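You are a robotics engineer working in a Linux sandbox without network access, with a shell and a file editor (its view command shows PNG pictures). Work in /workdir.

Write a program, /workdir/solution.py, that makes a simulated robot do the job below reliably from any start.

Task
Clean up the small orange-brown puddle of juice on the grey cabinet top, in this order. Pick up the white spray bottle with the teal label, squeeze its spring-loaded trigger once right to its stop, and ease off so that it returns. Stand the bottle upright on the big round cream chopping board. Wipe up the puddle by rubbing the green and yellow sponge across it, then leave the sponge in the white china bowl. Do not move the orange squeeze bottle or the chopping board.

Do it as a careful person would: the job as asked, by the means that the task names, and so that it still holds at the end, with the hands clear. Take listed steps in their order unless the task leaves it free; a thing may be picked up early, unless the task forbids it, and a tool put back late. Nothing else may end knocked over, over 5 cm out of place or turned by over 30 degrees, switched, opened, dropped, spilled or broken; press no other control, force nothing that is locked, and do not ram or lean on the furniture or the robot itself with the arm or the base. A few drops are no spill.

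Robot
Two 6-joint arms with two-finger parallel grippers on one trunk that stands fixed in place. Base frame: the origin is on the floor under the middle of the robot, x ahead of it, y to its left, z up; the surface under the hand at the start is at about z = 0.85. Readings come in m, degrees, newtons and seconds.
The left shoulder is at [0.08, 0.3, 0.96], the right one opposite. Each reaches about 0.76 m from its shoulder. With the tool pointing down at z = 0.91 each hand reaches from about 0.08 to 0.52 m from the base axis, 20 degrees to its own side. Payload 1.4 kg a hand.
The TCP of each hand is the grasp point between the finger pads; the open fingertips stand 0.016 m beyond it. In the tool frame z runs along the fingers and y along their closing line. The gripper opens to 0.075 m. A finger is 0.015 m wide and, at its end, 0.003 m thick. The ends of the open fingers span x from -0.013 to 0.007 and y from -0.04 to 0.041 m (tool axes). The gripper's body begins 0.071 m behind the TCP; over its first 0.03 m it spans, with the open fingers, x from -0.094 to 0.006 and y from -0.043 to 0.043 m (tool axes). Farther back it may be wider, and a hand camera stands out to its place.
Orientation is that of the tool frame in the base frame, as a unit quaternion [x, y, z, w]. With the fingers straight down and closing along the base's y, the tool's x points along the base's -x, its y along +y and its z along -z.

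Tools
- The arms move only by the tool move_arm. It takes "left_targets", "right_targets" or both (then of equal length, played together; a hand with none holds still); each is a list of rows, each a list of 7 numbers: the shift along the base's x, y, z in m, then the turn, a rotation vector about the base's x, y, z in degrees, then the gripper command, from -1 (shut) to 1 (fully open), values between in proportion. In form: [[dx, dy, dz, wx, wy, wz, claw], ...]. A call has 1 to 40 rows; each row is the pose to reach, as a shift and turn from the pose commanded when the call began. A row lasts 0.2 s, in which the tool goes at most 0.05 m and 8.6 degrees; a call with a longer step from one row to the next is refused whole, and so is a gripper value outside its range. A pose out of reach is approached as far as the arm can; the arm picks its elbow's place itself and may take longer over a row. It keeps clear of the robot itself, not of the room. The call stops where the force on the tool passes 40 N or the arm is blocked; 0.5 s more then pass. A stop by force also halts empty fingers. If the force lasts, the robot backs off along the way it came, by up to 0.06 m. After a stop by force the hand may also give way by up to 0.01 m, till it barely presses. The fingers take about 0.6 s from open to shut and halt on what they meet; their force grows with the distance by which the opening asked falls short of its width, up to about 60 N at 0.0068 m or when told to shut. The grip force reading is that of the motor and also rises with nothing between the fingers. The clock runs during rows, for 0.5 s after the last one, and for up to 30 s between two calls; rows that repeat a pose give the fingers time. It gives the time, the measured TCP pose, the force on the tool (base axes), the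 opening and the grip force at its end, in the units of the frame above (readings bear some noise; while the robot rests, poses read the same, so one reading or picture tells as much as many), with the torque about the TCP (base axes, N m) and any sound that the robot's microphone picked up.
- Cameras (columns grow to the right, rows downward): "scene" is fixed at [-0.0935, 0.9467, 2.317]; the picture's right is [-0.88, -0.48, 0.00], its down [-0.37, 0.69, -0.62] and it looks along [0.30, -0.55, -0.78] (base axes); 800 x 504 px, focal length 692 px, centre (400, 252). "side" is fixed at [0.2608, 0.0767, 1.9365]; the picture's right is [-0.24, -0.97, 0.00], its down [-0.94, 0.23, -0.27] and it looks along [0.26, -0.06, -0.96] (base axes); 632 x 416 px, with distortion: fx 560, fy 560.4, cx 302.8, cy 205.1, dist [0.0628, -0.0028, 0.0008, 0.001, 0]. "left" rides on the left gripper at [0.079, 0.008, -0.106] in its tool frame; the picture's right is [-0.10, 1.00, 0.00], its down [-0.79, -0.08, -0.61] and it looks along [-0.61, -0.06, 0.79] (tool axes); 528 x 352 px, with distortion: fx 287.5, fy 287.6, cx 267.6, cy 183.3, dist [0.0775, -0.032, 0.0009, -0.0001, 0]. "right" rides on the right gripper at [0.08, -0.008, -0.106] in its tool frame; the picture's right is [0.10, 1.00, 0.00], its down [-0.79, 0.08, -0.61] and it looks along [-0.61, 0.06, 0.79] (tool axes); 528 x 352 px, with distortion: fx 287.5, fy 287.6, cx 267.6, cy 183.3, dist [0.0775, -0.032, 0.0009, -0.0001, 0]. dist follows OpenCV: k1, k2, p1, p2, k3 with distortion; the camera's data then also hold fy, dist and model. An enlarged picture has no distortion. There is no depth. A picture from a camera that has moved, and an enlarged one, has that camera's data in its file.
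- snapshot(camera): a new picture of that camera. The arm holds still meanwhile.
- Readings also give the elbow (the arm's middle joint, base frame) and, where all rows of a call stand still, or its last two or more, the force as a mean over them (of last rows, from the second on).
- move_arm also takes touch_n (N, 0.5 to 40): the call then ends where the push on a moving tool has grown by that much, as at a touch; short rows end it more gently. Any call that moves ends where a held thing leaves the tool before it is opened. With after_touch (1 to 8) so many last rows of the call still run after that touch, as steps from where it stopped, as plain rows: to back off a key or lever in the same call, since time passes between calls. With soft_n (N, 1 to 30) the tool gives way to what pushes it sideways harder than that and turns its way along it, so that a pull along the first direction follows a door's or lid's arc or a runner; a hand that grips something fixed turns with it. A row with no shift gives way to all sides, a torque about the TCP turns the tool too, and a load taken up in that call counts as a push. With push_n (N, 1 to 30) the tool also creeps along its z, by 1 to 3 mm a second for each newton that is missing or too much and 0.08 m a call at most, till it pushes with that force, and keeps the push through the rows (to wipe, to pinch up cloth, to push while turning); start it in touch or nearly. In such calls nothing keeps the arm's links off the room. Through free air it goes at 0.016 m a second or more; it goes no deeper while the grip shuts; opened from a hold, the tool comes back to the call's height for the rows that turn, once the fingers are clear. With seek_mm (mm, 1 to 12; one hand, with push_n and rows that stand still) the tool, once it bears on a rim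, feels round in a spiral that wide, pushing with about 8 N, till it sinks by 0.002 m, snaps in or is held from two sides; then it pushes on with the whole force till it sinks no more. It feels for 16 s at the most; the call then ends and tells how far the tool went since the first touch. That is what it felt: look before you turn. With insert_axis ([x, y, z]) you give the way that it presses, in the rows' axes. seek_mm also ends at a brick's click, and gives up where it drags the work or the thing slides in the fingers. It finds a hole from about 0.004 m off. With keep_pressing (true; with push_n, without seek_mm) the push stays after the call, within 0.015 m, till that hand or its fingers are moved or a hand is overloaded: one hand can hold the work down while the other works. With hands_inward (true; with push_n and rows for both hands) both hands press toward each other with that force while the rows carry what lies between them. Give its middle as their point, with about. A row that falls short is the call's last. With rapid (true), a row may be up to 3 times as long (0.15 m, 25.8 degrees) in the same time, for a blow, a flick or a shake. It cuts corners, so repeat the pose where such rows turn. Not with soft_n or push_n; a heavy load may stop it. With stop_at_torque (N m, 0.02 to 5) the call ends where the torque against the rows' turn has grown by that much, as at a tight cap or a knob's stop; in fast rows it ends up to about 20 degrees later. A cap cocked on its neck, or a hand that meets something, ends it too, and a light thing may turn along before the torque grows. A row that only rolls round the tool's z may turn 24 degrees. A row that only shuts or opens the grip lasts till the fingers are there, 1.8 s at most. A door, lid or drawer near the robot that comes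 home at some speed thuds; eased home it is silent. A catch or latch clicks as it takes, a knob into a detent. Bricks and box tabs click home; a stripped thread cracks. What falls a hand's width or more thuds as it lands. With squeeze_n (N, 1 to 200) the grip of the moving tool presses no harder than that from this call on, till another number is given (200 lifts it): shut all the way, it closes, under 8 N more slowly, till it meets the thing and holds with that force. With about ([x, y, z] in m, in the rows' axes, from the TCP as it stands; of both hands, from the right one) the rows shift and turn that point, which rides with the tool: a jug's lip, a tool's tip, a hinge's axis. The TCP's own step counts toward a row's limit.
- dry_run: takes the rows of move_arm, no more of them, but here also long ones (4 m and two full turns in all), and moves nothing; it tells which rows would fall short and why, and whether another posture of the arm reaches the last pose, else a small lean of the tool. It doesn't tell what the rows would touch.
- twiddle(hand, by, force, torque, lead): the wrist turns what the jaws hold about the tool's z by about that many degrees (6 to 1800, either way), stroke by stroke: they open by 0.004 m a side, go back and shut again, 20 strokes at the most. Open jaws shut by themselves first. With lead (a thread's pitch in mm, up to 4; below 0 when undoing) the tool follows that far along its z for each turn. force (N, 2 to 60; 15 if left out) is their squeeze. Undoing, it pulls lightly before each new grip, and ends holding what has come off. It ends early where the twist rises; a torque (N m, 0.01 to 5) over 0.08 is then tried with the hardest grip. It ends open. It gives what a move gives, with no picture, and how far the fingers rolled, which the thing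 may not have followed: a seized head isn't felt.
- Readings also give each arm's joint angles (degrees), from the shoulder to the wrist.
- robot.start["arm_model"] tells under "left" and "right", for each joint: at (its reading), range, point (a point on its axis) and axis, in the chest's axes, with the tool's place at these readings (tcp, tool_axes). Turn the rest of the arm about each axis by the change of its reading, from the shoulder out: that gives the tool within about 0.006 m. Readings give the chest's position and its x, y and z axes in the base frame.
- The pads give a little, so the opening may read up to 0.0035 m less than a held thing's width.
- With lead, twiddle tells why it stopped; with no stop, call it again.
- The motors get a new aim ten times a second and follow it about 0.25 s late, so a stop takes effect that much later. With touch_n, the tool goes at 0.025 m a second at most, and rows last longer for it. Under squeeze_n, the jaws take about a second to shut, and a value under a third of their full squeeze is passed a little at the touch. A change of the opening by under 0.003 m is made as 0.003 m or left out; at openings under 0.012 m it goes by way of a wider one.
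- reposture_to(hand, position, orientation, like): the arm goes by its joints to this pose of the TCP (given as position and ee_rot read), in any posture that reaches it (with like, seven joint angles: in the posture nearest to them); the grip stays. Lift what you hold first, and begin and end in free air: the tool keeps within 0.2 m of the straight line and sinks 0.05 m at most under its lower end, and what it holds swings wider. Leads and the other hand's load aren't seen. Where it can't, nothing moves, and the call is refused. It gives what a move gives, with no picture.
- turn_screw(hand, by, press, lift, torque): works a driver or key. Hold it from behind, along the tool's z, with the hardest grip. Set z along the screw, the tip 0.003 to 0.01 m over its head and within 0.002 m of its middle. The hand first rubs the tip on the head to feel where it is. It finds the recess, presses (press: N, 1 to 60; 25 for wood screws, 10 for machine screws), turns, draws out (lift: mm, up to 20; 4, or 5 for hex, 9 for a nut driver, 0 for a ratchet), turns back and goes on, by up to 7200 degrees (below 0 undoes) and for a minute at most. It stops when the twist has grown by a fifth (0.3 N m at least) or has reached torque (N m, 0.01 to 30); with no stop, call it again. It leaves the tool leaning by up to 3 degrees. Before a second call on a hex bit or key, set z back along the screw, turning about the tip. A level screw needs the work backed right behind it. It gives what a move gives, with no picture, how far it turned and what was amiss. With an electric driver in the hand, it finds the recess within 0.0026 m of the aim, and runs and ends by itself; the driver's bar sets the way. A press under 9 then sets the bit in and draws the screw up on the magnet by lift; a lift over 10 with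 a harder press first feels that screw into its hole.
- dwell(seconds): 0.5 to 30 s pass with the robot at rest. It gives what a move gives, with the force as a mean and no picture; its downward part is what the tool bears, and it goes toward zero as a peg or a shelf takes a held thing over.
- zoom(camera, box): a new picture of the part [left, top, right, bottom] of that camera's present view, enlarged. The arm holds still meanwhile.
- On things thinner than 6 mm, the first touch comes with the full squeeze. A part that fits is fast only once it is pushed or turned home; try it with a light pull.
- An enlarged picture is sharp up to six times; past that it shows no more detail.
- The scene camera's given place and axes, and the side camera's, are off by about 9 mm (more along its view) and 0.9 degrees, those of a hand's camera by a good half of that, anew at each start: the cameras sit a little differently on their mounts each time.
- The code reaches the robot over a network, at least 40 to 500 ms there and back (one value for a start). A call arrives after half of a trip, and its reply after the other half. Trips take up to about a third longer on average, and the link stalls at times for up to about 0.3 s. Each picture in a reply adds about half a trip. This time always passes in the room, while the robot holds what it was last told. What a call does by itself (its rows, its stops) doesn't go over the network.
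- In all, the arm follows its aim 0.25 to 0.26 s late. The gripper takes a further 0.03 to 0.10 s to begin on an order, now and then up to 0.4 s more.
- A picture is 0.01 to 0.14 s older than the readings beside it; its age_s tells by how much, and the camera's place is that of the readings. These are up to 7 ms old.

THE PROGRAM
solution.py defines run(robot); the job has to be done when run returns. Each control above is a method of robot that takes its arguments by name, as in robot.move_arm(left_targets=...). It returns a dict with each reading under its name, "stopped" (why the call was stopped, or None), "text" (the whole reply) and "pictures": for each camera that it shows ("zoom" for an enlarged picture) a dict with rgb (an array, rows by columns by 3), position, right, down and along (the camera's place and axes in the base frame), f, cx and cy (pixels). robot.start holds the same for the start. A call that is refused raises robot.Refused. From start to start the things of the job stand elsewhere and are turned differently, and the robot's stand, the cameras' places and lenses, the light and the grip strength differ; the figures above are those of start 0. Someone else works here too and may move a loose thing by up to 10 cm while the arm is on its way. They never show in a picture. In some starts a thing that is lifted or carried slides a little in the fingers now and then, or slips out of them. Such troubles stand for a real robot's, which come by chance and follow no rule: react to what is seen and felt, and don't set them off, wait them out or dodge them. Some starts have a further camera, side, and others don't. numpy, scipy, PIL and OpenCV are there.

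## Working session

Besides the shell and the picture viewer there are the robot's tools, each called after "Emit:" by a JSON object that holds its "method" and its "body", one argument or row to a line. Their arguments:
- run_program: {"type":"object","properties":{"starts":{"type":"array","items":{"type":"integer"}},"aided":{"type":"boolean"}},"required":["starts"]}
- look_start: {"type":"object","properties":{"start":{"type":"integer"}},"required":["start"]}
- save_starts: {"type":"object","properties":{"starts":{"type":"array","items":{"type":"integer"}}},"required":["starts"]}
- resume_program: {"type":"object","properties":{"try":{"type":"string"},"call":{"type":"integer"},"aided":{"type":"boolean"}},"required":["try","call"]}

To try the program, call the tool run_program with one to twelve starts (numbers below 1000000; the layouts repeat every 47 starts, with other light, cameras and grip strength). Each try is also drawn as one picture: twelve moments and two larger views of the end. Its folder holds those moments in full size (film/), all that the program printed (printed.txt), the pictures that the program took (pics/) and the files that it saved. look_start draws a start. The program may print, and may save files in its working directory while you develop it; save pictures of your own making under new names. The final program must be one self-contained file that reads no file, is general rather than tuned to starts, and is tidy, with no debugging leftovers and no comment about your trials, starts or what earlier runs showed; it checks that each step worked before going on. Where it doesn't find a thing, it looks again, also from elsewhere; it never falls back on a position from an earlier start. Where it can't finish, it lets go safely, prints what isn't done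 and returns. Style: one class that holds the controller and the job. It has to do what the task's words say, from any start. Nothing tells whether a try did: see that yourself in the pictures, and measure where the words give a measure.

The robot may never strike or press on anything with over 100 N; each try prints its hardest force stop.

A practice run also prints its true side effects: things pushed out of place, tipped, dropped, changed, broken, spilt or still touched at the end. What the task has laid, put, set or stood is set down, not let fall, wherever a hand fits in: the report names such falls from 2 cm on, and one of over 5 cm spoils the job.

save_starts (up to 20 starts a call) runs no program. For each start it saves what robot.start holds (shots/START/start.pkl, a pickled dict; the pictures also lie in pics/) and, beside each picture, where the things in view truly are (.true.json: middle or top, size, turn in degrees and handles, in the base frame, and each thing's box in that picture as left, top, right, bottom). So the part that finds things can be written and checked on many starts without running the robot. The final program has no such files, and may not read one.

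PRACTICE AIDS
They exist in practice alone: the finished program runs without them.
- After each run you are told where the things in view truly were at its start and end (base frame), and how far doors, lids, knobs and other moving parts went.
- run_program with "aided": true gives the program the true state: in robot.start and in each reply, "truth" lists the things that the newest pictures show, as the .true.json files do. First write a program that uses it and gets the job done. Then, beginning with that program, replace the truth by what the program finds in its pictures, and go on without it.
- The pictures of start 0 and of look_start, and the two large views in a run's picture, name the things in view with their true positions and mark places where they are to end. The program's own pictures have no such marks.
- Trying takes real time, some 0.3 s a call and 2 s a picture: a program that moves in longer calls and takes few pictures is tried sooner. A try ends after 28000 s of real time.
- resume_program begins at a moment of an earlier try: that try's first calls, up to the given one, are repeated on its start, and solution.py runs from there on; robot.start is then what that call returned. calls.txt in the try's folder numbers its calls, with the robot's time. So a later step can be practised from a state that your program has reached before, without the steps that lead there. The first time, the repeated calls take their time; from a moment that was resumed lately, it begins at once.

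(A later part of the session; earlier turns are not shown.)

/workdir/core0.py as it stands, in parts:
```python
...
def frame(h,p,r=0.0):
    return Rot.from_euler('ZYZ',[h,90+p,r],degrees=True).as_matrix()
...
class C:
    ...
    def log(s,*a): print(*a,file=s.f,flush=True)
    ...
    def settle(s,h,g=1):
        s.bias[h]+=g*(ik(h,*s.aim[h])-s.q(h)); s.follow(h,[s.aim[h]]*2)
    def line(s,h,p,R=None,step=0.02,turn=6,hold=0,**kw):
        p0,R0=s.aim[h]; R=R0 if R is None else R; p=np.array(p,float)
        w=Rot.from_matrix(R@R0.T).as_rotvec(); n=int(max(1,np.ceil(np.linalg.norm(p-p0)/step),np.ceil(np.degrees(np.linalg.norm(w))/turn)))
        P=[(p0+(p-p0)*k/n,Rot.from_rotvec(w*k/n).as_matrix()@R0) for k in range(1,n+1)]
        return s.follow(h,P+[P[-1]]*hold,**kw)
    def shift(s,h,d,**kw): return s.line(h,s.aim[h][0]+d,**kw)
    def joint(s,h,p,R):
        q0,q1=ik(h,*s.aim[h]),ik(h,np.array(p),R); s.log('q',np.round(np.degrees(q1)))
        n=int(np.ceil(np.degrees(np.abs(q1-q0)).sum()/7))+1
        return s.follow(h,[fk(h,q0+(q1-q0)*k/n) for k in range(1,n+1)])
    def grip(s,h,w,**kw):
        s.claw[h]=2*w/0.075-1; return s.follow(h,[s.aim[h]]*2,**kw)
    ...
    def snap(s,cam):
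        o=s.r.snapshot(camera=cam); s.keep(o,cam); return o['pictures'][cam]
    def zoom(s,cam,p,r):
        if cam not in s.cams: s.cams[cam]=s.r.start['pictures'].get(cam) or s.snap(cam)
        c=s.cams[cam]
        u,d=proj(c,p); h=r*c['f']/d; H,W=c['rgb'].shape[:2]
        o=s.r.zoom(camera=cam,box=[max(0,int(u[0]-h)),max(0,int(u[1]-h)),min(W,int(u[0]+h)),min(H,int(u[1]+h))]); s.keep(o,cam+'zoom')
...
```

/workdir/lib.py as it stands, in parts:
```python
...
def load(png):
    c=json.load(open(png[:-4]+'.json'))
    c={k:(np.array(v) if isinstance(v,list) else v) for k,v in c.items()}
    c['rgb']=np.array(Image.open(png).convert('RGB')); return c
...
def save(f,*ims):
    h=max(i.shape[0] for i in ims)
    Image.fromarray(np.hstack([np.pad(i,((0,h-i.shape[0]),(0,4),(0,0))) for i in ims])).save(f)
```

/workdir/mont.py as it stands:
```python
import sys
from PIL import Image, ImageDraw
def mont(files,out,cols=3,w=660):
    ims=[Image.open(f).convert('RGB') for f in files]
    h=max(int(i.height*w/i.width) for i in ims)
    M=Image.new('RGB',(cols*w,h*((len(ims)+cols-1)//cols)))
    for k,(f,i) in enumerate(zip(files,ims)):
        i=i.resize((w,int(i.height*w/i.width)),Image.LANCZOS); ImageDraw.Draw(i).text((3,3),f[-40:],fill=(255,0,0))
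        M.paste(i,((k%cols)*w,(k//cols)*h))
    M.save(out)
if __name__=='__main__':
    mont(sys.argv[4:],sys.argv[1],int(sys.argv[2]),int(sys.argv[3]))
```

```bash
cd /workdir; d=$(ls -d runs/* | tail -1); cat $d/log.txt | cut -c1-260
```

```text
bottle [ 0.5883 -0.0079  0.9111] [55.9  0.6 -0.9] tilt 1 trigger -0.0
[0.064] {} 54.7 0.064 0.3 [0.5838, 0.0014, 1.1686] None None -0.0
[0.046] {} 56.6 0.0534 48.3 [0.5842, 0.0019, 1.1695] None click 20.0
[0.07] {} 58.0 0.0704 0.2 [0.5842, 0.0011, 1.1697] None None -0.0
[0] {} 59.9 0.0532 49.6 [0.5844, 0.0019, 1.171] None click 20.0
[0.07] {} 61.2 0.0702 0.1 [0.584, 0.0014, 1.1705] None None -0.0
[0] {'squeeze_n': 40} 63.0 0.053 39.0 [0.584, 0.0022, 1.171] None click 20.0
[0.07] {'squeeze_n': 200} 64.9 0.0701 0.1 [0.5832, 0.0017, 1.1706] None None -0.0
[0.062] {} 66.9 0.0632 8.3 [0.5816, -0.0019, 1.1518] stopped in row 1 (left hand): the held thing left the tool; the commanded pose is now the measured one click -0.0
[0.058] {} 68.5 0.0563 15.3 [0.5814, -0.0036, 1.1276] stopped in row 1 (left hand): the held thing left the tool; the commanded pose is now the measured one click 13.8
[0.054] {} 70.2 0.0554 17.1 [0.5812, -0.0038, 1.1271] None None 15.5
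[0.05] {} 72.1 0.0532 30.1 [0.581, -0.0038, 1.127] None None 20.0
[0.046] {} 73.8 0.053 49.1 [0.581, -0.0038, 1.1267] None None 20.0
[0.07] {} 75.1 0.07 0.0 [0.5801, -0.0047, 1.1249] None None -0.0
[0.046, 0.046, 0.046] {} 76.8 0.053 49.5 [0.5803, -0.0042, 1.1249] None click 20.0
[0.07] {} 78.2 0.0701 0.1 [0.5796, -0.005, 1.1234] None None -0.0
[0.064, 0.06, 0.056, 0.052, 0.046] {} 81.1 0.053 49.9 [0.5799, -0.0045, 1.123] None click 20.0
[0.075] {} 82.5 0.075 0.1 [0.5796, -0.0057, 1.122] None None -0.0
```

```bash
cd /workdir
cat > exp.py <<'E'
def run(robot):
    c=C(robot)
    c.shift('left',[-0.05,0,0.05]); c.joint('left',[0.32,0.3,1.1],frame(0,20)); c.snap('left')
    c.shift('right',[-0.02,0.03,0.07])
    R=frame(-12,60); g=np.array([0.555,-0.243,0.874]); P=np.array([0.545,-0.125,0.85])
    c.joint('right',g+[0,0.0,0.1],R); c.settle('right'); c.snap('right')
    c.line('right',g+[0,0.0,0.045],R); c.settle('right'); c.snap('right')
    c.line('right',g,R,step=0.006); c.settle('right'); c.snap('right'); c.zoom('scene',g,0.1)
    c.grip('right',0,squeeze_n=12); c.snap('right'); c.zoom('scene',g,0.1); c.log(c.T['sponge'])
    c.shift('right',[0,0,0.04],step=0.01)
    c.line('right',[P[0],P[1]-0.07,0.9]); c.settle('right')
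    c.line('right',[P[0],P[1]-0.07,0.874],step=0.005,load=-3); c.zoom('scene',P,0.1); c.log(c.T['sponge'])
    for k in range(2):
        c.line('right',[P[0],P[1]+0.05,0.874],step=0.012); c.zoom('scene',P,0.1); c.zoom('side',P,0.1); c.log(c.T['sponge'])
        c.line('right',[P[0],P[1]-0.09,0.874],step=0.012); c.zoom('scene',P,0.1); c.log(c.T['sponge'])
    c.shift('right',[0,0,0.06],step=0.01,load=0); c.zoom('scene',P,0.1); c.snap('right')
    c.grip('right',0,squeeze_n=30); c.snap('right')
E
cat core0.py exp.py > solution.py
```

```text
(no output)
```

Emit:
{"method": "run_program", "body": {
  "starts": [1],
  "aided": true
}}

```text
start 1: the program ran to its end; ended at 60 s after 37 calls; force stops 0; side effects: bench sponge is still touched; picture: runs/009_start1/film.png
truly, at the start (base frame, m): spray bottle middle [0.698, -0.126, 0.985], turned -163.0 degrees; spray bottle trigger middle [0.734, -0.116, 1.075], turned to -0.0 degrees (shut 0.0, open 20.0); chopping board middle [0.62, 0.137, 0.858], turned -179.0 degrees; sponge middle [0.555, -0.243, 0.866]; china bowl middle [0.71, -0.367, 0.878], turned -3.0 degrees; chilli squeeze bottle middle [0.561, -0.388, 0.955], turned 110.0 degrees; cabinet drawer middle [0.599, 0.183, 0.688], slid to 0.0 (shut 0.0, open 0.26); freezer door middle [0.387, -0.715, 1.005], turned to 0.0 degrees (shut 0.0, open 110.0); tall cabinet door middle [0.494, -0.221, 0.466], turned to 0.0 degrees (shut 0.0, open 88.0)
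truly, at the end (base frame, m): spray bottle middle [0.698, -0.126, 0.985], turned -163.0 degrees; spray bottle trigger middle [0.734, -0.116, 1.075], turned to -0.0 degrees (shut 0.0, open 20.0); chopping board middle [0.62, 0.137, 0.858], turned -179.0 degrees; sponge middle [0.544, -0.215, 0.917]; china bowl middle [0.71, -0.367, 0.878], turned -3.0 degrees; chilli squeeze bottle middle [0.561, -0.388, 0.955], turned 110.0 degrees
truly, parts that move: spray bottle trigger turns from 0 (shut) to 20 (open) degrees: -0 at the start, -0 to -0 on the way, -0 at the end; cabinet drawer slides from 0 (shut) to 260 (open) mm: 0 at the start, 0 to 0 on the way, 0 at the end; freezer door turns from 0 (shut) to 110 (open) degrees: 0 at the start, 0 to 0 on the way, 0 at the end; tall cabinet door turns from 0 (shut) to 88 (open) degrees: 0 at the start, 0 to 0 on the way, 0 at the end
```

```bash
cd /workdir; d=$(ls -d runs/* | tail -1); cat $d/log.txt | cut -c1-200; python3 mont.py v/a.png 4 450 $(ls $d/pics/*.png | grep -v /000 | tail -n 16)
```

```text
1.6 l [0.3476 0.3028 0.9349] err [ 2.3 -0.1 -1.7] dq [ 0.  -0.5  0.2  0.4  0.1  0. ] F [6.1, 0.5, 1.5] w 0.075 0.0  
q [  0. -51. 132.  29.  -0.   0.]
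6.8 l [0.3194 0.2998 1.1006] err [-0.6 -0.2  0.6] dq [ 0.1 -0.2  0.5 -0.6  0.1 -0.1] F [1.8, 3.1, 2.2] w 0.075 0.1  
9.3 r [ 0.3771 -0.2678  0.949 ] err [-0.9 -1.  -5.6] dq [ 0.3 -0.8 -0.3  0.2  0.2  0.3] F [0.7, -1.7, -3.0] w 0.075 0.0  
q [ 8. 35. 63. 54. 10. 18.]
13.1 r [ 0.5514 -0.2449  0.9755] err [-3.6 -1.9  1.5] dq [ 0.4  0.9 -0.9  0.   0.6  0.4] F [-9.4, -1.9, -3.8] w 0.075 0.0  
14.6 r [ 0.556  -0.2427  0.9748] err [1.  0.3 0.8] dq [ 0.3  0.9 -1.   0.4  0.5  0.4] F [-6.3, -2.4, -3.0] w 0.075 0.0  
16.8 r [ 0.5592 -0.2412  0.9251] err [4.2 1.8 6.1] dq [ 0.2  0.7  0.5 -0.4  0.4  0.3] F [0.6, -0.4, 2.0] w 0.075 0.0  
18.2 r [ 0.5542 -0.2421  0.914 ] err [-0.8  0.9 -5. ] dq [ 0.1  0.3  0.1 -0.1  0.3  0.1] F [1.0, -0.4, -0.1] w 0.075 0.1  
21.5 r [ 0.5546 -0.2415  0.8729] err [-0.4  1.5 -1.1] dq [ 0.   0.6  0.4 -0.3  0.3  0.1] F [0.0, -0.5, 2.6] w 0.075 0.0  
22.8 r [ 0.5546 -0.2432  0.8722] err [-0.4 -0.2 -1.8] dq [-0.   0.5  0.2 -0.1  0.1 -0.1] F [1.4, -0.6, 0.4] w 0.075 0.0  
27.8 r [ 0.5549 -0.2432  0.872 ] err [-0.1 -0.2 -2. ] dq [-0.   0.5  0.2 -0.   0.2 -0.1] F [-1.6, 0.3, 1.1] w 0.0442 7.8  
{'name': 'sponge', 'centre': [0.555, -0.246, 0.867], 'corners': [[0.603, -0.224, 0.853], [0.518, -0.207, 0.854], [0.506, -0.268, 0.854], [0.591, -0.284, 0.854]], 'top_z': 0.883}
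31.2 r [ 0.5516 -0.2443  0.8971] err [ -3.4  -1.3 -16.9] dq [ 0.1 -0.9 -0.6  0.4  0.2 -0.1] F [0.3, 0.1, -2.8] w 0.0426 7.2  
32.8 r [ 0.5428 -0.1963  0.8918] err [-2.2 -1.3 -8.2] dq [ 0.2 -0.3  0.2 -0.4  0.5  0.4] F [-1.1, -1.3, 0.4] w 0.0426 6.8  
34.1 r [ 0.5437 -0.1958  0.8935] err [-1.3 -0.8 -6.5] dq [ 0.2 -0.9  0.1 -0.3  0.5  0.3] F [2.5, 0.4, -0.6] w 0.0426 6.9  
36.2 r [ 0.5393 -0.1961  0.8723] err [-5.7 -1.1 -1.7] dq [0.1 1.  0.4 0.  0.1 0.3] F [-7.3, -1.7, 0.7] w 0.0426 8.2  
{'name': 'sponge', 'centre': [0.54, -0.201, 0.867], 'corners': [[0.588, -0.179, 0.853], [0.504, -0.162, 0.854], [0.491, -0.223, 0.855], [0.576, -0.24, 0.854]], 'top_z': 0.883}
39.9 r [ 0.5424 -0.0861  0.872 ] err [ -2.6 -11.1  -2. ] dq [ 0.7  1.5 -0.6  0.5 -0.9  0.7] F [-8.4, -7.1, 0.7] w 0.0426 8.0  
{'name': 'sponge', 'centre': [0.545, -0.095, 0.867], 'corners': [[0.594, -0.074, 0.878], [0.508, -0.057, 0.879], [0.496, -0.118, 0.855], [0.58, -0.135, 0.855]], 'top_z': 0.883}
44.5 r [ 0.5462 -0.2002  0.8704] err [ 1.2 14.8 -3.6] dq [-1.   0.3  0.8  2.2  1.5 -0.8] F [4.4, 4.4, 2.3] w 0.0426 7.3  
{'name': 'sponge', 'centre': [0.547, -0.2, 0.866], 'corners': [[0.594, -0.177, 0.854], [0.51, -0.162, 0.855], [0.498, -0.223, 0.879], [0.583, -0.238, 0.878]], 'top_z': 0.883}
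48.8 r [ 0.5422 -0.0864  0.8721] err [ -2.8 -11.4  -1.9] dq [ 0.7  1.5 -0.6  0.5 -0.9  0.6] F [-8.0, -7.0, 1.8] w 0.0426 7.2  
{'name': 'sponge', 'centre': [0.545, -0.095, 0.867], 'corners': [[0.594, -0.075, 0.878], [0.508, -0.057, 0.879], [0.496, -0.118, 0.855], [0.579, -0.135, 0.855]], 'top_z': 0.883}
53.5 r [ 0.5456 -0.2016  0.8705] err [ 0.6 13.4 -3.5] dq [-0.9  0.3  0.9  2.   1.5 -0.5] F [-0.6, 2.9, 1.1] w 0.0426 7.8  
{'name': 'sponge', 'centre': [0.546, -0.202, 0.866], 'corners': [[0.594, -0.178, 0.854], [0.509, -0.163, 0.855], [0.498, -0.224, 0.879], [0.583, -0.239, 0.878]], 'top_z': 0.883}
56.4 r [ 0.5437 -0.2125  0.9247] err [-1.3  2.5 -9.3] dq [-0.1 -1.  -0.5  0.3  0.6 -0.1] F [-2.7, -0.7, -3.6] w 0.0426 7.5  
59.2 r [ 0.5431 -0.2129  0.9255] err [-1.9  2.1 -8.5] dq [-0.1 -0.9 -0.4  0.1  0.5  0. ] F [5.1, 1.5, -1.1] w 0.0258 16.6  
```

View /workdir/v/a.png

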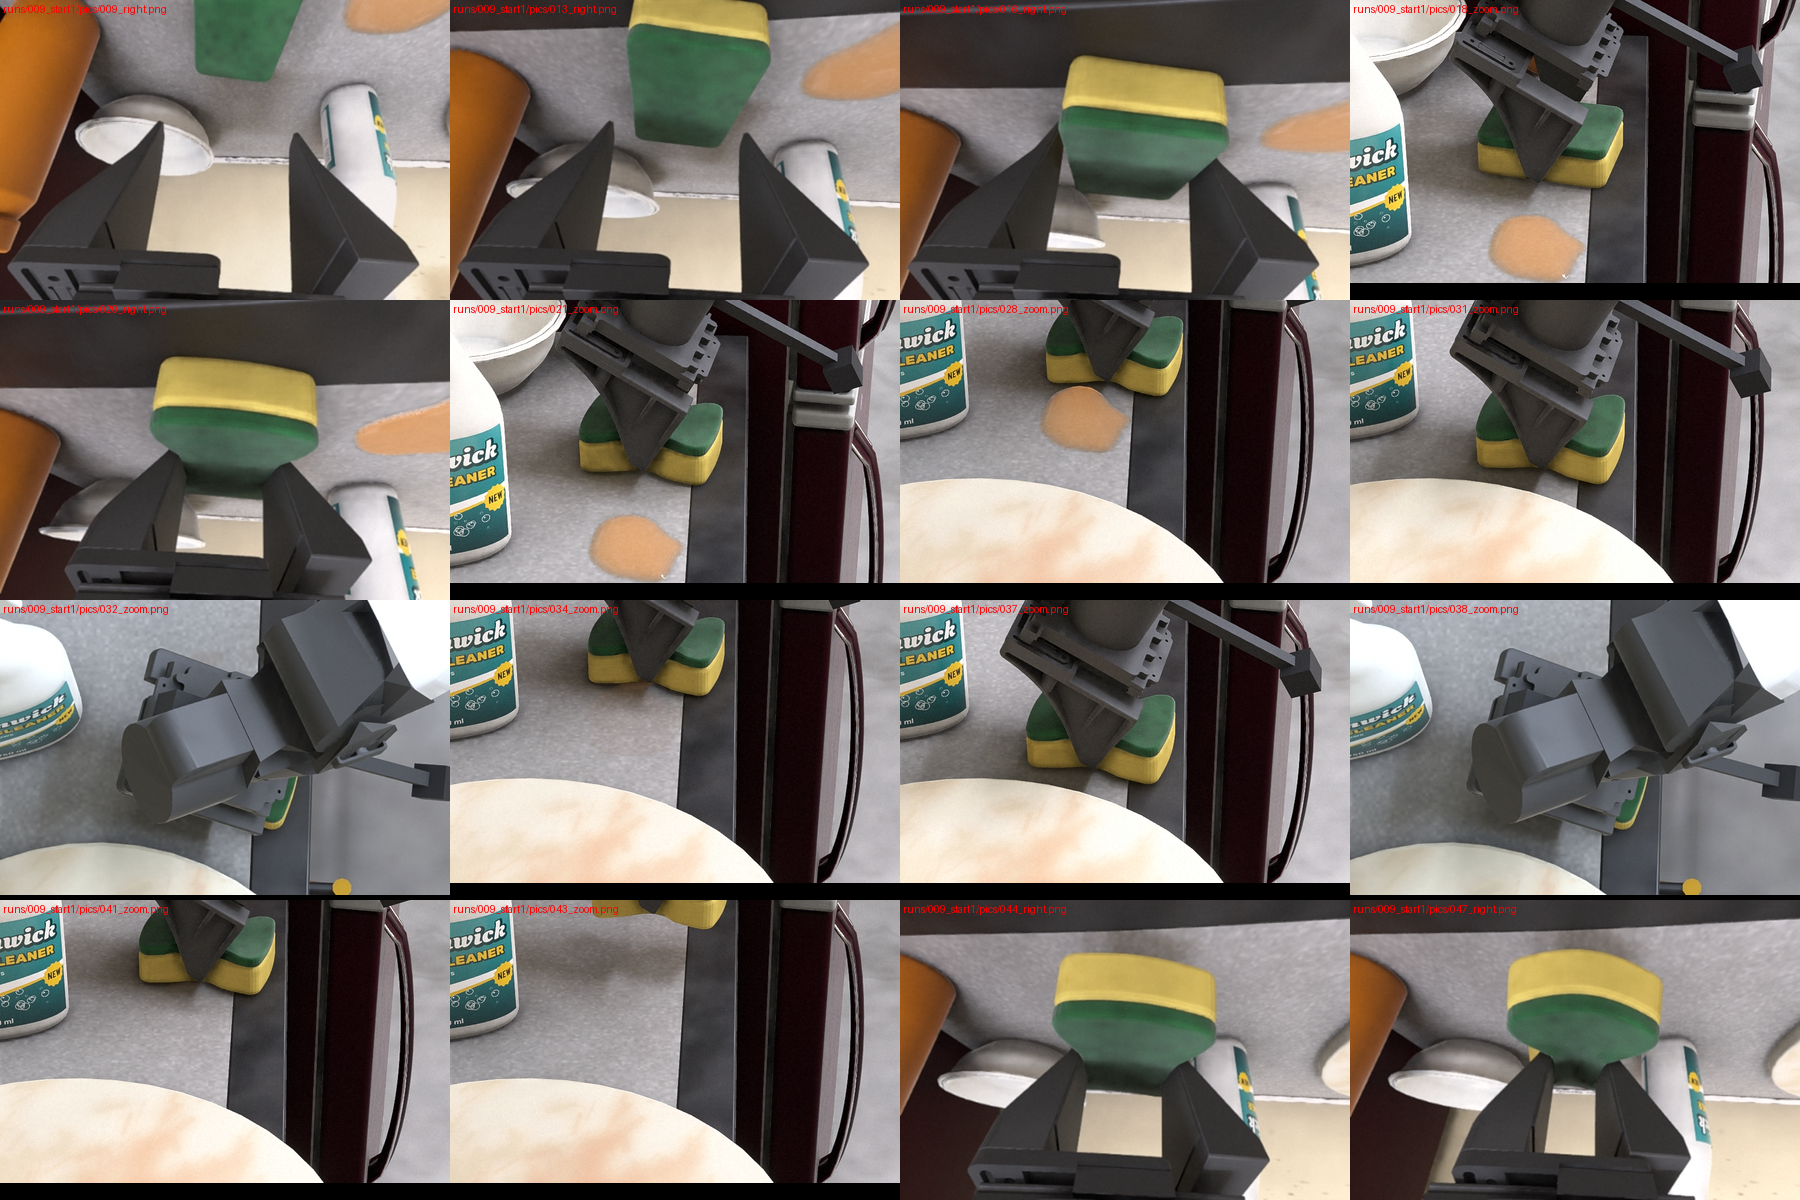

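```bash
cd /workdir; mkdir -p src; cat > src/a_head.py <<'E'
"""Squeeze a spray bottle, stand it on a board, wipe up a puddle and put the sponge in a bowl.

Lengths are in metres and forces in newtons. A pose is a pair (position, rotation matrix).
The fixed cameras give the layout; every grasp is then guided by the camera on that hand.
"""
from itertools import product

import cv2
import numpy as np
from scipy.ndimage import map_coordinates
from scipy.spatial.transform import Rotation

HANDS = ("left", "right")
UP = np.array([0.0, 0.0, 1.0])
TOP = 0.85                                  # height of the cabinet top
AREA = ((0.34, 0.90), (-0.50, 0.50))        # the part of it in front of the robot
OPEN = 0.075                                # widest opening of a gripper
BOARD_RADIUS, BOARD_HEIGHT = 0.178, 0.016


# ---------------------------------------------------------------- poses

def spin(axes, angles):
    """Rotation matrix of turns, in degrees, about the named moving axes."""
    return Rotation.from_euler(axes, angles, degrees=True).as_matrix()


def pointing(heading, pitch, lean=0.0):
    """Tool orientation that faces `heading`, dips by `pitch` and leans sideways by `lean`."""
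    return spin("ZXY", [heading, lean, 90.0 + pitch])


def compose(a, b):
    return a[0] + a[1] @ b[0], a[1] @ b[1]


def inverse(pose):
    return -pose[1].T @ pose[0], pose[1].T


def carry(pose, points):
    """Points given in the frame of `pose`, expressed in the outer frame."""
    return np.asarray(points) @ pose[1].T + pose[0]


def shifted(pose, shift):
    return pose[0] + shift, pose[1]


def backed(pose, distance):
    return shifted(pose, -distance * pose[1][:, 2])


def heading_of(vector):
    return np.degrees(np.arctan2(vector[1], vector[0]))


def tilt_of(pose):
    return np.degrees(np.arccos(np.clip(pose[1][2, 2], -1, 1)))


def apart(a, b):
    """Distance and angle (degrees) between two poses."""
    cosine = (np.trace(a[1] @ b[1].T) - 1) / 2
    return np.linalg.norm(a[0] - b[0]), np.degrees(np.arccos(np.clip(cosine, -1, 1)))


def between(a, b, step, turn):
    """Poses on the straight way from a to b, at most `step` and `turn` degrees apart."""
    distance, angle = apart(a, b)
    count = int(max(1, np.ceil(distance / step), np.ceil(angle / turn)))
    share = np.arange(1, count + 1)[:, None] / count
    swing = Rotation.from_matrix(b[1] @ a[1].T).as_rotvec()
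    return list(zip(a[0] + share * (b[0] - a[0]), Rotation.from_rotvec(share * swing).as_matrix() @ a[1]))


E
cat > src/c_vision.py <<'E'
# ---------------------------------------------------------------- shapes of the things

def lathe(*rings, sides=24, power=1.0):
    """Vertices of a convex solid from rings (z, half length[, half width])."""
    angle = np.linspace(0, 2 * np.pi, sides, endpoint=False)
    unit = np.column_stack([np.cos(angle), np.sin(angle)])
    unit = np.sign(unit) * np.abs(unit) ** power
    return np.vstack([np.column_stack([unit * (r[1], r[-1]), np.full(sides, r[0])]) for r in rings])


def slab(profile, half_width):
    """Vertices of a convex solid from its outline (x, z)."""
    return np.array([(x, y, z) for x, z in profile for y in (-half_width, half_width)])


def pad(half_length, half_width, corner, low, high):
    """Vertices of a box with rounded upright edges."""
    post = lathe((low, corner), (high, corner), sides=12)
    return np.vstack([post + (a * (half_length - corner), b * (half_width - corner), 0)
                      for a, b in product((-1, 1), repeat=2)])


def finger_points(side, width):
    """Vertices of one wedge-shaped finger in the tool frame."""
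    inner = width / 2
    return np.array([(x, side * (inner + y), z) for x, y, z in (
        (0.006, 0, 0.016), (-0.006, 0, 0.016), (0.006, 0.003, 0.016), (-0.006, 0.003, 0.016),
        (0.006, 0, -0.022), (-0.044, 0, -0.022), (0.006, 0.012, -0.022), (-0.044, 0.012, -0.022))])


# Each shape lists convex parts with their colours, the colour whose outline is fitted,
# the point by which it is placed in a picture and the size of a pixel while searching.
COLLAR = np.array([0.0, 0.0, 0.22])
SHAPES = {
    "spray bottle": dict(colour="teal", anchor=COLLAR, grain=0.002, headings=range(0, 360, 15), parts=[
        ("", lathe((0.0, 0.052, 0.029), (0.112, 0.052, 0.029), power=0.7)),
        ("white", lathe((0.112, 0.052, 0.029), (0.135, 0.044, 0.025), (0.185, 0.014, 0.0135))),
        ("white", lathe((0.185, 0.013), (0.212, 0.013))),
        ("teal", lathe((0.212, 0.016), (0.229, 0.016))),
        ("teal", lathe((0.229, 0.0105), (0.241, 0.0105))),
        ("white", slab([(-0.018, 0.240), (0.011, 0.241), (0.011, 0.269), (-0.020, 0.268)], 0.012)),
        ("white", slab([(0.011, 0.241), (0.042, 0.251), (0.042, 0.270), (0.011, 0.269)], 0.012)),
        ("white", slab([(-0.018, 0.240), (-0.020, 0.268), (-0.029, 0.263), (-0.039, 0.233),
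                        (-0.034, 0.229)], 0.012)),
        ("teal", slab([(0.043, 0.252), (0.056, 0.252), (0.056, 0.268), (0.043, 0.268)], 0.008)),
        ("teal", slab([(0.031, 0.247), (0.039, 0.250), (0.0445, 0.224), (0.037, 0.224)], 0.0065)),
        ("teal", slab([(0.037, 0.224), (0.0445, 0.224), (0.042, 0.204), (0.037, 0.204)], 0.0065))]),
    "sponge": dict(colour="sponge", anchor=np.zeros(3), grain=0.003, headings=range(0, 180, 15), parts=[
        ("sponge", pad(0.045, 0.030, 0.007, -0.016, 0.016))]),
    "squeeze bottle": dict(colour="orange", anchor=0.09 * UP, grain=0.003, headings=[0], parts=[
        ("orange", lathe((0.0, 0.027), (0.150, 0.027), (0.176, 0.022))),
        ("orange", lathe((0.176, 0.008), (0.211, 0.003)))]),
    "bowl": dict(colour="pale", anchor=0.04 * UP, grain=0.003, headings=[0], parts=[
        ("pale", lathe((0.0, 0.040), (0.022, 0.060), (0.052, 0.076), (0.056, 0.076), sides=32))]),
    "board": dict(colour="cream", anchor=BOARD_HEIGHT * UP, grain=0.005, headings=[0], parts=[
        ("cream", lathe((0.010, BOARD_RADIUS), (BOARD_HEIGHT, BOARD_RADIUS), sides=48))]),
}


# ---------------------------------------------------------------- pictures

def make_view(picture):
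    """A picture without lens distortion, with its pinhole camera."""
    rgb, f = np.ascontiguousarray(picture["rgb"]), float(picture["f"])
    centre = np.array([picture["cx"], picture["cy"]]) - 0.5
    if picture.get("dist") is not None:
        lens = np.array([[f, 0, centre[0]], [0, picture.get("fy", f), centre[1]], [0, 0, 1]])
        square = np.array([[f, 0, centre[0]], [0, f, centre[1]], [0, 0, 1]])
        rgb = cv2.undistort(rgb, lens, np.asarray(picture["dist"], float), None, square)
    return dict(rgb=rgb, f=f, centre=centre, place=np.array(picture["position"], float),
                axes=np.array([picture["right"], picture["down"], picture["along"]], float),
                grey=np.full(3, 140.0), screens=(np.zeros((0, 3)), np.zeros(0)), maps={})


def depth(view, points):
    return (np.asarray(points) - view["place"]) @ view["axes"][2]


def project(view, points):
    local = (np.asarray(points) - view["place"]) @ view["axes"].T
    return view["centre"] + view["f"] * local[..., :2] / np.maximum(local[..., 2:], 0.01)


def sight(view, pixels):
    """Directions through pixels, scaled to unit depth."""
    flat = (np.asarray(pixels) - view["centre"]) / view["f"]
    return flat @ view["axes"][:2] + view["axes"][2]


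def on_level(view, pixels, height):
    rays = sight(view, pixels)
    return view["place"] + rays * (height - view["place"][2]) / np.minimum(rays[..., 2:], -1e-3)


def in_picture(view, pixels, border=0):
    return np.all((pixels >= border) & (pixels <= np.array(view["rgb"].shape[1::-1]) - 1 - border), axis=-1)


def sample(image, pixels, order=1):
    return map_coordinates(image, [pixels[..., 1], pixels[..., 0]], order=order, mode="nearest")


def surface_grid(xs, ys, step):
    x, y = np.meshgrid(np.arange(*xs, step), np.arange(*ys, step), indexing="ij")
    return np.stack([x, y, np.full_like(x, TOP)], axis=-1)


def top_colour(view):
    """The colour in which this camera sees the grey top: the commonest dull colour there."""
    pixels = project(view, surface_grid((0.52, 0.74), (-0.30, 0.05), 0.004)).reshape(-1, 2)
    pixels = pixels[in_picture(view, pixels)].astype(int)
    colours = cv2.blur(view["rgb"], (3, 3))[pixels[:, 1], pixels[:, 0]].astype(float)
    colours = colours[(np.ptp(colours, axis=1) < 0.3 * colours.max(axis=1)) & (colours.mean(axis=1) > 70)]
    if len(colours) < 100:
        return view["grey"]
    level = np.log(colours.mean(axis=1))
    near = np.abs(level - np.percentile(level, np.arange(20, 66, 3))[:, None]) < 0.07
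    return colours[near[near.sum(axis=1).argmax()]].mean(axis=0)


def ramp(value, low, high):
    return np.clip((value - low) / (high - low), 0, 1)


def colour_map(view, colour):
    """How well each pixel matches a named colour, from 0 to 1."""
    if colour not in view["maps"]:
        balanced = cv2.GaussianBlur((view["rgb"] / view["grey"]).astype(np.float32), (0, 0), 0.7)
        hue, saturation, value = cv2.split(cv2.cvtColor(balanced, cv2.COLOR_RGB2HSV))
        vivid = saturation * value / (value + 0.06)
        red, green, blue = cv2.split(balanced)

        def hues(a, b, c, d):
            return ramp(hue, a, b) * ramp(hue, d, c)

        view["maps"][colour] = {
            "teal": lambda: hues(150, 163, 200, 212) * ramp(vivid, 0.16, 0.44),
            "white": lambda: ramp(value, 0.55, 0.9) * ramp(vivid, 0.3, 0.18),
            "sponge": lambda: hues(34, 40, 158, 170) * ramp(vivid, 0.2, 0.42),
            "orange": lambda: hues(8, 14, 36, 42) * ramp(vivid, 0.5, 0.7),
            "juice": lambda: hues(8, 16, 38, 44) * ramp(vivid, 0.06, 0.36) * ramp(value, 0.4, 0.6),
            "pale": lambda: ramp(value, 0.75, 1.45) * ramp(vivid, 0.3, 0.15),
            "cream": lambda: ramp(value, 0.85, 1.45) * ramp((red - blue) / (value + 0.06), -0.02, 0.08),
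            "maroon": lambda: ramp(value, 0.6, 0.45) * ramp((red - green) / (value + 0.06), 0.15, 0.3),
            "dark": lambda: ramp(value, 1.6, 0.2),
        }[colour]().astype(np.float32)
    return view["maps"][colour]


def hidden_map(view, distance):
    """Pixels behind which things at this depth are covered by the robot or by other things."""
    hidden = np.zeros(view["rgb"].shape[:2], np.uint8)
    centres, radii = view["screens"]
    for pixel, z, radius in zip(project(view, centres), depth(view, centres), radii):
        if 3 * radius < z < distance and np.abs(pixel).max() < 1e4:
            cv2.circle(hidden, (int(pixel[0]), int(pixel[1])), int(view["f"] * radius / z), 1, -1)
    return hidden


def paint(view, parts, pose, size, corner=0.0, scale=1.0):
    """Picture that holds the number (from 1) of the foremost part in each pixel."""
    image = np.zeros(size, np.uint8)
    solids = [carry(pose, points) for _, points in parts]
    for index in np.argsort([-np.linalg.norm(solid.mean(axis=0) - view["place"]) for solid in solids]):
        pixels = np.clip((project(view, solids[index]) - corner) * scale, -4000, 4000)
        cv2.fillConvexPoly(image, cv2.convexHull(np.round(pixels * 8).astype(np.int32)), int(index) + 1, shift=3)
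    return image


def slide(view, shape, poses, reach):
    """Slide the shape, drawn in each pose, over the picture; gives (score, pose, anchor pixel).

    All poses share the place of the anchor. The score is 1 for a perfect match.
    """
    anchor = carry(poses[0], shape["anchor"])
    middle, distance = project(view, anchor), depth(view, anchor)
    if distance < 0.05:
        return []
    colours = np.array([""] + [colour for colour, _ in shape["parts"]])
    extent = max(np.linalg.norm(points - shape["anchor"], axis=1).max()
                 for colour, points in shape["parts"] if colour == shape["colour"])
    half, slack = int(1.25 * extent / shape["grain"]) + 5, int(reach / shape["grain"])
    scale = distance / view["f"] / shape["grain"]
    steps = np.arange(-half - slack, half + slack + 1) / scale
    pixels = middle + np.stack(np.meshgrid(steps, steps), axis=-1)
    seen = in_picture(view, pixels).astype(np.float32)
    main = sample(colour_map(view, shape["colour"]), pixels) * seen
    if main.sum() < 20:
        return []
    seen *= 1 - sample(hidden_map(view, distance), pixels, 0) * (main < 0.5)
    white = sample(colour_map(view, "white"), pixels) * seen

    def mean_under(image, mask):
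        mask = mask.astype(np.float32)
        known = cv2.matchTemplate(seen, mask, cv2.TM_CCORR)
        return cv2.matchTemplate(image * seen, mask, cv2.TM_CCORR) / (0.8 * known + 0.2 * mask.sum() + 1)

    found = []
    for pose in poses:
        drawn = paint(view, shape["parts"], pose, (2 * half + 1,) * 2, middle - half / scale, scale)
        inside = (colours == shape["colour"])[drawn].astype(np.uint8)
        around = cv2.dilate(inside, np.ones((9, 9), np.uint8)) - inside
        score = mean_under(main, inside) + mean_under(1 - main, around) - 1
        if "white" in colours:
            score -= 0.5 * mean_under(1 - white, (colours == "white")[drawn])
        row, column = np.unravel_index(score.argmax(), score.shape)
        found.append((float(score[row, column]), pose, middle + (np.array([column, row]) - slack) / scale))
    return found


def outline(view, shape, pose):
    """Points (in the shape's frame) on the visible border of its colour, and their normals in the picture."""
    points, normals, owners = [], [], []
    for index, (colour, vertices) in enumerate(shape["parts"]):
        if colour != shape["colour"]:
            continue
        pixels = project(view, carry(pose, vertices))
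        hull = cv2.convexHull(pixels.astype(np.float32), returnPoints=False)[:, 0]
        following = np.roll(hull, -1)
        edges = pixels[following] - pixels[hull]
        lengths = np.linalg.norm(edges, axis=1) + 1e-9
        ends = np.cumsum(lengths)
        spacing = max(1.5, 0.6 * shape["grain"] * view["f"] / depth(view, carry(pose, shape["anchor"])))
        along = np.arange(spacing / 2, ends[-1], spacing)
        edge = np.searchsorted(ends, along)
        share = ((ends[edge] - along) / lengths[edge])[:, None]
        points.append(share * vertices[hull[edge]] + (1 - share) * vertices[following[edge]])
        normals.append(edges[edge][:, ::-1] * (1, -1) / lengths[edge, None])
        owners.append(np.full(len(edge), index + 1))
    points, normals, owners = np.vstack(points), np.vstack(normals), np.concatenate(owners)
    pixels = project(view, carry(pose, points))
    drawn = paint(view, shape["parts"], pose, view["rgb"].shape[:2])
    same = np.array([False] + [colour == shape["colour"] for colour, _ in shape["parts"]])
    keep = (in_picture(view, pixels, 3) & (sample(drawn, pixels - 1.5 * normals, 0) == owners)
            & ~same[sample(drawn, pixels + 2.5 * normals, 0)])
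    return points[keep], normals[keep]


def fit_outline(view, shape, pose, spread):
    """Pull the shape's outline onto the colour edges; gives the pose and the share that fits.

    `spread` tells how far the pose may be off: along x, y, z, then about them in degrees.
    """
    image, anchor = colour_map(view, shape["colour"]), shape["anchor"]
    spread = np.r_[spread[:3], np.radians(spread[3:])]
    hidden = hidden_map(view, depth(view, carry(pose, anchor)))
    total, agreed = np.zeros(6), 0.0
    for reach in (4, 3, 2, 1.5, 1, 1, 0.75):
        middle = carry(pose, anchor)
        if depth(view, middle) < 0.05:
            return pose, 0.0
        unit = max(2.0, shape["grain"] * view["f"] / depth(view, middle))
        points, normals = outline(view, shape, pose)
        points = carry(pose, points)
        pixels = project(view, points)
        free = sample(hidden, pixels, 0) == 0
        points, normals, pixels = points[free], normals[free], pixels[free]
        if len(points) < 12:
            return pose, 0.0
        offsets = np.linspace(-1, 1, 33) * (reach + 0.5) * unit
        profile = sample(image, pixels[:, None] + offsets[:, None] * normals[:, None])
        span = max(1, round(0.4 * unit / (offsets[1] - offsets[0])))
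        offsets = offsets[span:-span]
        drop = np.maximum(profile[:, :-2 * span] - profile[:, 2 * span:], 0)
        peak = (drop * (1 - 0.4 * np.abs(offsets) / offsets[-1])).argmax(axis=1)
        mass = drop ** 2 * (np.abs(np.arange(len(offsets)) - peak[:, None]) <= 2 * span)
        miss = mass @ offsets / (mass.sum(axis=1) + 1e-9)
        strength = ramp(drop.max(axis=1), 0.06, 0.3)
        weight = strength / (1 + (miss / (0.4 * reach * unit)) ** 2) ** 2 / (0.6 * unit) ** 2
        moves = [np.broadcast_to(axis, points.shape) for axis in np.eye(3)]
        moves += [np.cross(axis, points - middle) for axis in np.eye(3)]
        slope = np.column_stack([((project(view, points + 1e-5 * move) - pixels) * normals).sum(axis=1) / 1e-5
                                 for move in moves])
        change = np.linalg.solve(slope.T * weight @ slope + np.diag(spread ** -2.0),
                                 slope.T @ (weight * miss) - total / spread ** 2)
        total += change
        turned = Rotation.from_rotvec(change[3:]).as_matrix() @ pose[1]
        pose = middle + change[:3] - turned @ anchor, turned
        agreed = float(np.mean((strength > 0.3) & (np.abs(miss) < 0.5 * unit)))
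    return pose, agreed


def search(view, shape, rests, near=None):
    """Best (score, pose) of a thing resting in one of the poses `rests`, anywhere or near a point."""
    spots = surface_grid(*AREA, 0.14).reshape(-1, 3) + (0.07, 0.01, 0) if near is None else [near]
    guesses = []
    for rest, spot in product(rests, spots):
        anchor = np.r_[spot[:2], carry(rest, shape["anchor"])[2]]
        turns = [spin("Z", heading) @ rest[1] for heading in shape["headings"]]
        poses = [(anchor - turn @ shape["anchor"], turn) for turn in turns]
        for score, pose, pixel in slide(view, shape, poses, 0.1 if near is None else 0.03):
            place = on_level(view, pixel, anchor[2])
            if all(low < value < high for value, (low, high) in zip(place, AREA)):
                guesses.append((score, shifted(pose, place - anchor)))
    best, tried = (0.0, None), []
    for _, guess in sorted(guesses, key=lambda item: -item[0])[:40]:
        if len(tried) == 5 or any(np.all(np.less(apart(guess, other), (0.02, 25))) for other in tried):
            continue
        tried.append(guess)
        pose, agreed = fit_outline(view, shape, guess, [0.02, 0.02, 1e-5, 0.01, 0.01, 20])
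        for score, _, _ in slide(view, shape, [pose], 0.0):
            if (score + agreed) / 2 > best[0]:
                best = (score + agreed) / 2, pose
    return best


E
cat > tv.py <<'E'
import sys,pickle,json,glob,time
exec(open('src/a_head.py').read()+open('src/c_vision.py').read())
np.set_printoptions(suppress=True,linewidth=200)
from PIL import Image
NM={'spray bottle':'spray bottle','sponge':'sponge','squeeze bottle':'chilli squeeze bottle','bowl':'china bowl','board':'chopping board'}
def truth(s):
    th={}
    for f in glob.glob(f'shots/{s}/pics/*.true.json'):
        for t in json.load(open(f))['things']: th[t['name']]=t
    return th
def tpose(n,t):
    c=np.array(t['centre']); yaw=0
    if n=='spray bottle': yaw=t['yaw']+180; c=c-spin('Z',yaw)[:,0]*0.003
    if n=='sponge':
        if 'corners' in t:
            k=np.array(t['corners'])[:,:2]; es=[k[1]-k[0],k[2]-k[1]]; yaw=heading_of(max(es,key=np.linalg.norm))
        else: yaw=t['yaw']
    return c,yaw
def draw(im,v,sh,pose,col=(255,0,255)):
    p,_=outline(v,sh,pose)
    for u in project(v,carry(pose,p)): im[int(round(u[1])),int(round(u[0]))]=col
if __name__=='__main__':
  cam=sys.argv[1]
  for s in map(int,sys.argv[2:]):
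    d=pickle.load(open(f'shots/{s}/start.pkl','rb')); th=truth(s)
    v=make_view(d['pictures'][cam]); v['grey']=top_colour(v); im=v['rgb'].copy(); line=f"{s:2d} {v['grey'].astype(int)}"; t0=time.time(); ref=None
    for n,sh in SHAPES.items():
        sc,pose=search(v,sh,[(UP*(TOP+(0.016 if n=='sponge' else 0)),np.eye(3))])
        if pose is None: line+=' | none'; continue
        c,yaw=tpose(n,th[NM[n]]); e=(pose[0]-c)[:2]*1000; m=180 if n=='sponge' else 360
        line+=f" | {sc:.2f} {e[0]:4.0f} {e[1]:4.0f}"+(f" {(heading_of(pose[1][:,0])-yaw+m/2)%m-m/2:3.0f}" if len(sh['headings'])>1 else '')
        draw(im,v,sh,pose)
    print(line,f'{time.time()-t0:.1f}s',flush=True); Image.fromarray(im).save(f'v/det_{cam}_{s}.png')
E
export OMP_NUM_THREADS=1; python3 tv.py scene $(seq 0 29) > /tmp/a & python3 tv.py side $(seq 0 29) >/tmp/b; wait; cat /tmp/a /tmp/b
```

```text
 0 [187 183 174] | 0.70   11   14   2 | 0.78   11   20   1 | 0.65   13    8 | 0.32 -156  417 | 0.35   10   12 4.5s
 1 [150 147 149] | 0.75   15   -7  -2 | 0.60   16  -13  -9 | 0.74   17  -29 | 0.46   22  -16 | 0.61   14  -25 5.9s
 2 [153 157 163] | 0.77   -3   -4   2 | 0.81   -6   -9  -1 | 0.72   -4  -23 | 0.48    7  -11 | 0.65   -9   -5 5.5s
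 3 [183 178 173] | 0.69  -23   34   3 | 0.43  -12   45  86 | 0.16  -37  172 | 0.51  -29   40 | 0.30  -13    8 6.3s
 4 [134 130 134] | 0.76   -1  -18   7 | 0.72   -3  -20  -1 | 0.74    1  -36 | 0.59    6  -31 | 0.55    1  -18 5.3s
 5 [164 155 146] | 0.61    9  -11  -3 | 0.54    4   -9   3 | 0.84    3  -23 | 0.47    4  -17 | 0.67    8   -8 5.4s
 6 [159 154 149] | 0.66  -28   22  -2 | 0.86  -34   26   1 | 0.70  -32   18 | 0.49  -39   23 | 0.63  -29   18 5.7s
 7 [162 149 144] | 0.48  -15   16  14 | 0.73  -13   18  -6 | 0.60  -14    6 | 0.40  -19   15 | 0.57  -20    9 5.7s
 8 [187 181 176] | 0.69    4   -8   5 | 0.75    7  -15   1 | 0.58   11  -26 | 0.32    2  -16 | 0.56   -1   -7 5.5s
 9 [170 160 154] | 0.60  -19   -5  -2 | 0.74  -23   -4  -3 | 0.63  -20  -13 | 0.50  -27   -8 | 0.55  -17   -9 6.4s
10 [171 168 170] | 0.58   15    3   1 | 0.77   17    3  -1 | 0.46   17   -4 | 0.59   15   -0 | 0.75   17   -3 5.2s
11 [155 147 141] | 0.66   -3  -14  -2 | 0.79   -7  -15  -1 | 0.39   -9  -28 | 0.42  -10  -21 | 0.93   -4  -12 6.2s
12 [174 162 154] | 0.69    8   -7   8 | 0.81    9   -9  -0 | 0.67    9  -21 | 0.27 -301  368 | 0.50    5   -5 5.8s
13 [173 167 164] | 0.62    9   -0  -1 | 0.71    7   -3  -0 | 0.77    6  -13 | 0.46    7   -7 | 0.67    2   -4 5.8s
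14 [146 146 149] | 0.51  -11   -6   5 | 0.69  -16   -8  -1 | 0.34   -8  -25 | 0.52  -15  -13 | 0.52  -13   -7 5.7s
15 [156 160 162] | 0.68    6   14   3 | 0.83    7   16  -1 | 0.79    7    5 | 0.38    9   13 | 0.66    6   17 5.5s
16 [170 158 155] | 0.54   -5   -4  -2 | 0.48   -8    0  -1 | 0.34  -11  -13 | 0.50   -6   -8 | 0.67   -3   -1 6.6s
17 [178 178 189] | 0.68    3   29  -4 | 0.62    7   30  -5 | 0.24   12   21 | 0.48    7   31 | 0.52    7   17 4.0s
18 [145 143 144] | 0.76  -17   25  -0 | 0.75  -13   27  -1 | 0.78  -12   22 | 0.53  -18   28 | 0.54  -20   21 5.4s
19 [146 139 138] | 0.71   12    7   4 | 0.81   11   13  -2 | 0.58   10   12 | 0.45    3   15 | 0.87   17   16 5.5s
20 [161 158 160] | 0.74  -20   22  -3 | 0.73  -18   28  -2 | 0.67  -13   24 | 0.57  -23   29 | 0.60  -18   21 5.1s
21 [157 145 133] | 0.68  -30    7   5 | 0.73  -33    4   3 | 0.70  -33   -7 | 0.39  -38    7 | 0.37  -26   -9 5.9s
22 [142 143 147] | 0.74    3    4   0 | 0.51    5   -5  -3 | 0.83    3  -17 | 0.43    5   -4 | 0.64    5   -8 6.0s
23 [156 157 160] | 0.82    4  -24   0 | 0.57    5  -26  -4 | 0.65    6  -41 | 0.39    1  -36 | 0.72    6  -28 5.6s
24 [168 166 165] | 0.71  -22   37  -0 | 0.44  -25   34 -11 | 0.65  -23   29 | 0.57  -24   38 | 0.25    5   32 6.3s
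25 [149 144 143] | 0.70    3  -14  -3 | 0.74    1  -15  -2 | 0.65    1  -26 | 0.49    5  -23 | 0.60    2  -10 5.7s
26 [135 139 147] | 0.71    1  -25 -12 | 0.69   -7  -33  -4 | 0.73   -2  -50 | 0.30  -27  640 | 0.62   -4  -19 6.5s
27 [172 159 144] | 0.73   -7   -5   1 | 0.81   -6   -5   0 | 0.75   -6  -16 | 0.58   -5  -12 | 0.52   -6   -4 5.3s
28 [171 168 162] | 0.78    3   22   1 | 0.58    9   19   4 | 0.67   12    4 | 0.41   11   19 | 0.44   -2   13 5.8s
29 [178 173 174] | 0.66   11    5   2 | 0.59    9   11  -3 | 0.33   10   -3 | 0.48   18    4 | 0.52   13   11 5.7s
 0 [188 173 159] | 0.76   -6    3   1 | 0.82   -8    8  -1 | 0.25   -8    1 | 0.32    2  148 | 0.51   -4   10 4.2s
 1 [151 155 160] | 0.52    1  -13  -1 | 0.89    1  -12   1 | 0.66   -3  -20 | 0.58    5  -10 | 0.79   -2  -17 3.3s
 2 [156 145 146] | 0.81   -1   -0  -1 | 0.88   -3   -0  -2 | 0.58   -2   -9 | 0.46   -1    4 | 0.81    1   -0 6.2s
 3 [157 153 154] | 0.80   -6   -7  -1 | 0.29   -5   -5  -1 | 0.34   -5  -11 | 0.53   -6   -3 | 0.73   -2   -9 5.8s
 4 [127 125 131] | 0.58   -9   -8  -5 | 0.84  -12   -4  -2 | 0.69  -13  -17 | 0.58   -4   -3 | 0.77   -8   -4 4.4s
 5 [137 124 116] | 0.53   10    2  -3 | 0.86    7    7   2 | 0.75    2    0 | 0.57   12    6 | 0.94   10    4 3.9s
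 6 [160 157 155] | 0.65    2  -13  -2 | 0.73    6  -13   0 | 0.31    7  -10 | 0.46    7  -14 | 0.59   -0  -12 5.1s
 7 [123 113 108] | 0.64  -14    4  -3 | 0.80  -13    8   0 | 0.65  -14   -2 | 0.52  -12    3 | 0.94  -15    5 5.2s
 8 [170 167 164] | 0.71   -5   -4   1 | 0.84   -6   -4  -0 | 0.58   -3  -11 | 0.45  -11   -0 | 0.93   -6   -1 5.7s
 9 [165 159 158] | 0.47  -11   83 -83 | 0.89    5    2  -2 | 0.72    3   -8 | 0.54   -3    3 | 0.59    5   -1 4.5s
10 [160 167 174] | 0.58    7    5  -2 | 0.79    8    5   1 | none | 0.27   42  607 | 0.62    7   10 6.0s
11 [134 131 129] | 0.49  -11    4   4 | 0.70  -11    8  -2 | 0.32  -10    0 | 0.46  -17    8 | 0.77  -11    2 5.6s
12 [153 146 145] | 0.67  -43  -58 -82 | 0.89   -9    2   0 | 0.70  -13   -6 | 0.58  -18    0 | 0.65  -11   -2 5.9s
13 [160 158 157] | 0.67    8   17  -2 | 0.70    6   22 -10 | 0.73    4   13 | 0.59   10   20 | 0.58    6    6 5.9s
14 [133 128 129] | 0.60   -7   -2  -2 | 0.88  -10   -0  -2 | 0.42  -16   -6 | 0.45  -11   -6 | 0.78  -14   -2 4.5s
15 [140 139 137] | 0.77    9   -8  -2 | 0.93   12   -6  -0 | 0.56    9   -7 | 0.38   31  -12 | 0.82   15   -3 5.4s
16 [139 143 150] | 0.76    5   -1  -0 | 0.28  441  427  50 | 0.58   -1   -1 | 0.49   -1   -3 | 0.88    5    1 6.3s
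17 [155 157 163] | 0.76   -5    8  -0 | 0.63   -6    7  -1 | 0.41   -7    0 | 0.50  -11    7 | 0.94   -5    4 4.9s
18 [155 147 147] | 0.66   -2   -5  -4 | 0.89   -1   -3   1 | 0.75   -4  -11 | 0.46   -5  -10 | 0.93   -1   -4 5.3s
19 [148 145 147] | 0.68   -9   13   4 | 0.88   -5   20  -1 | 0.62   -6   13 | 0.53   -4   25 | 0.75   -7   18 3.6s
20 [139 138 139] | 0.75   -8    5   1 | 0.82   -8    4   2 | 0.43   -1   -0 | 0.56  -11    4 | 0.64  -14    4 5.2s
21 [157 150 144] | 0.60   -4    0  -5 | 0.87   -5    6  -2 | 0.75   -8   -3 | 0.53  -10    7 | 0.68    1    1 4.2s
22 [140 142 150] | 0.74   -3   -6   0 | 0.89   -4   -8  -0 | 0.72   -9  -16 | 0.50  -11   -9 | 0.87   -4   -7 4.4s
23 [145 143 142] | 0.77   -4   12  -1 | 0.37   11   29 -90 | 0.57   -3   11 | 0.47   -9   11 | 0.93   -4   16 6.1s
24 [157 150 151] | 0.72   -3    0   3 | 0.63   -3    1  -0 | 0.54   -3    4 | 0.49   -4   -1 | 0.78   -4    2 5.9s
25 [149 143 142] | 0.79    5  -12   1 | 0.84    7  -14   1 | 0.58    5  -18 | 0.44    3  -18 | 0.67    5  -12 5.2s
26 [139 134 142] | 0.73    3    9  -1 | 0.80    4   10   1 | 0.55    5    5 | 0.47    4   17 | 0.80    4   10 5.8s
27 [172 164 153] | 0.58  -16    1   5 | 0.89  -12   -1   0 | 0.59  -12   -3 | 0.47  -13   -4 | 0.58  -19    0 6.4s
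28 [140 138 137] | 0.82   10   -5  -0 | 0.88   12   -4   0 | 0.56   14   -7 | 0.47    7   -1 | 0.75   14   -5 5.6s
29 [180 171 171] | 0.77    4    7  -0 | 0.30   23    2  89 | 0.53   11   -0 | 0.51    7   16 | 0.66    7    9 6.2s
```

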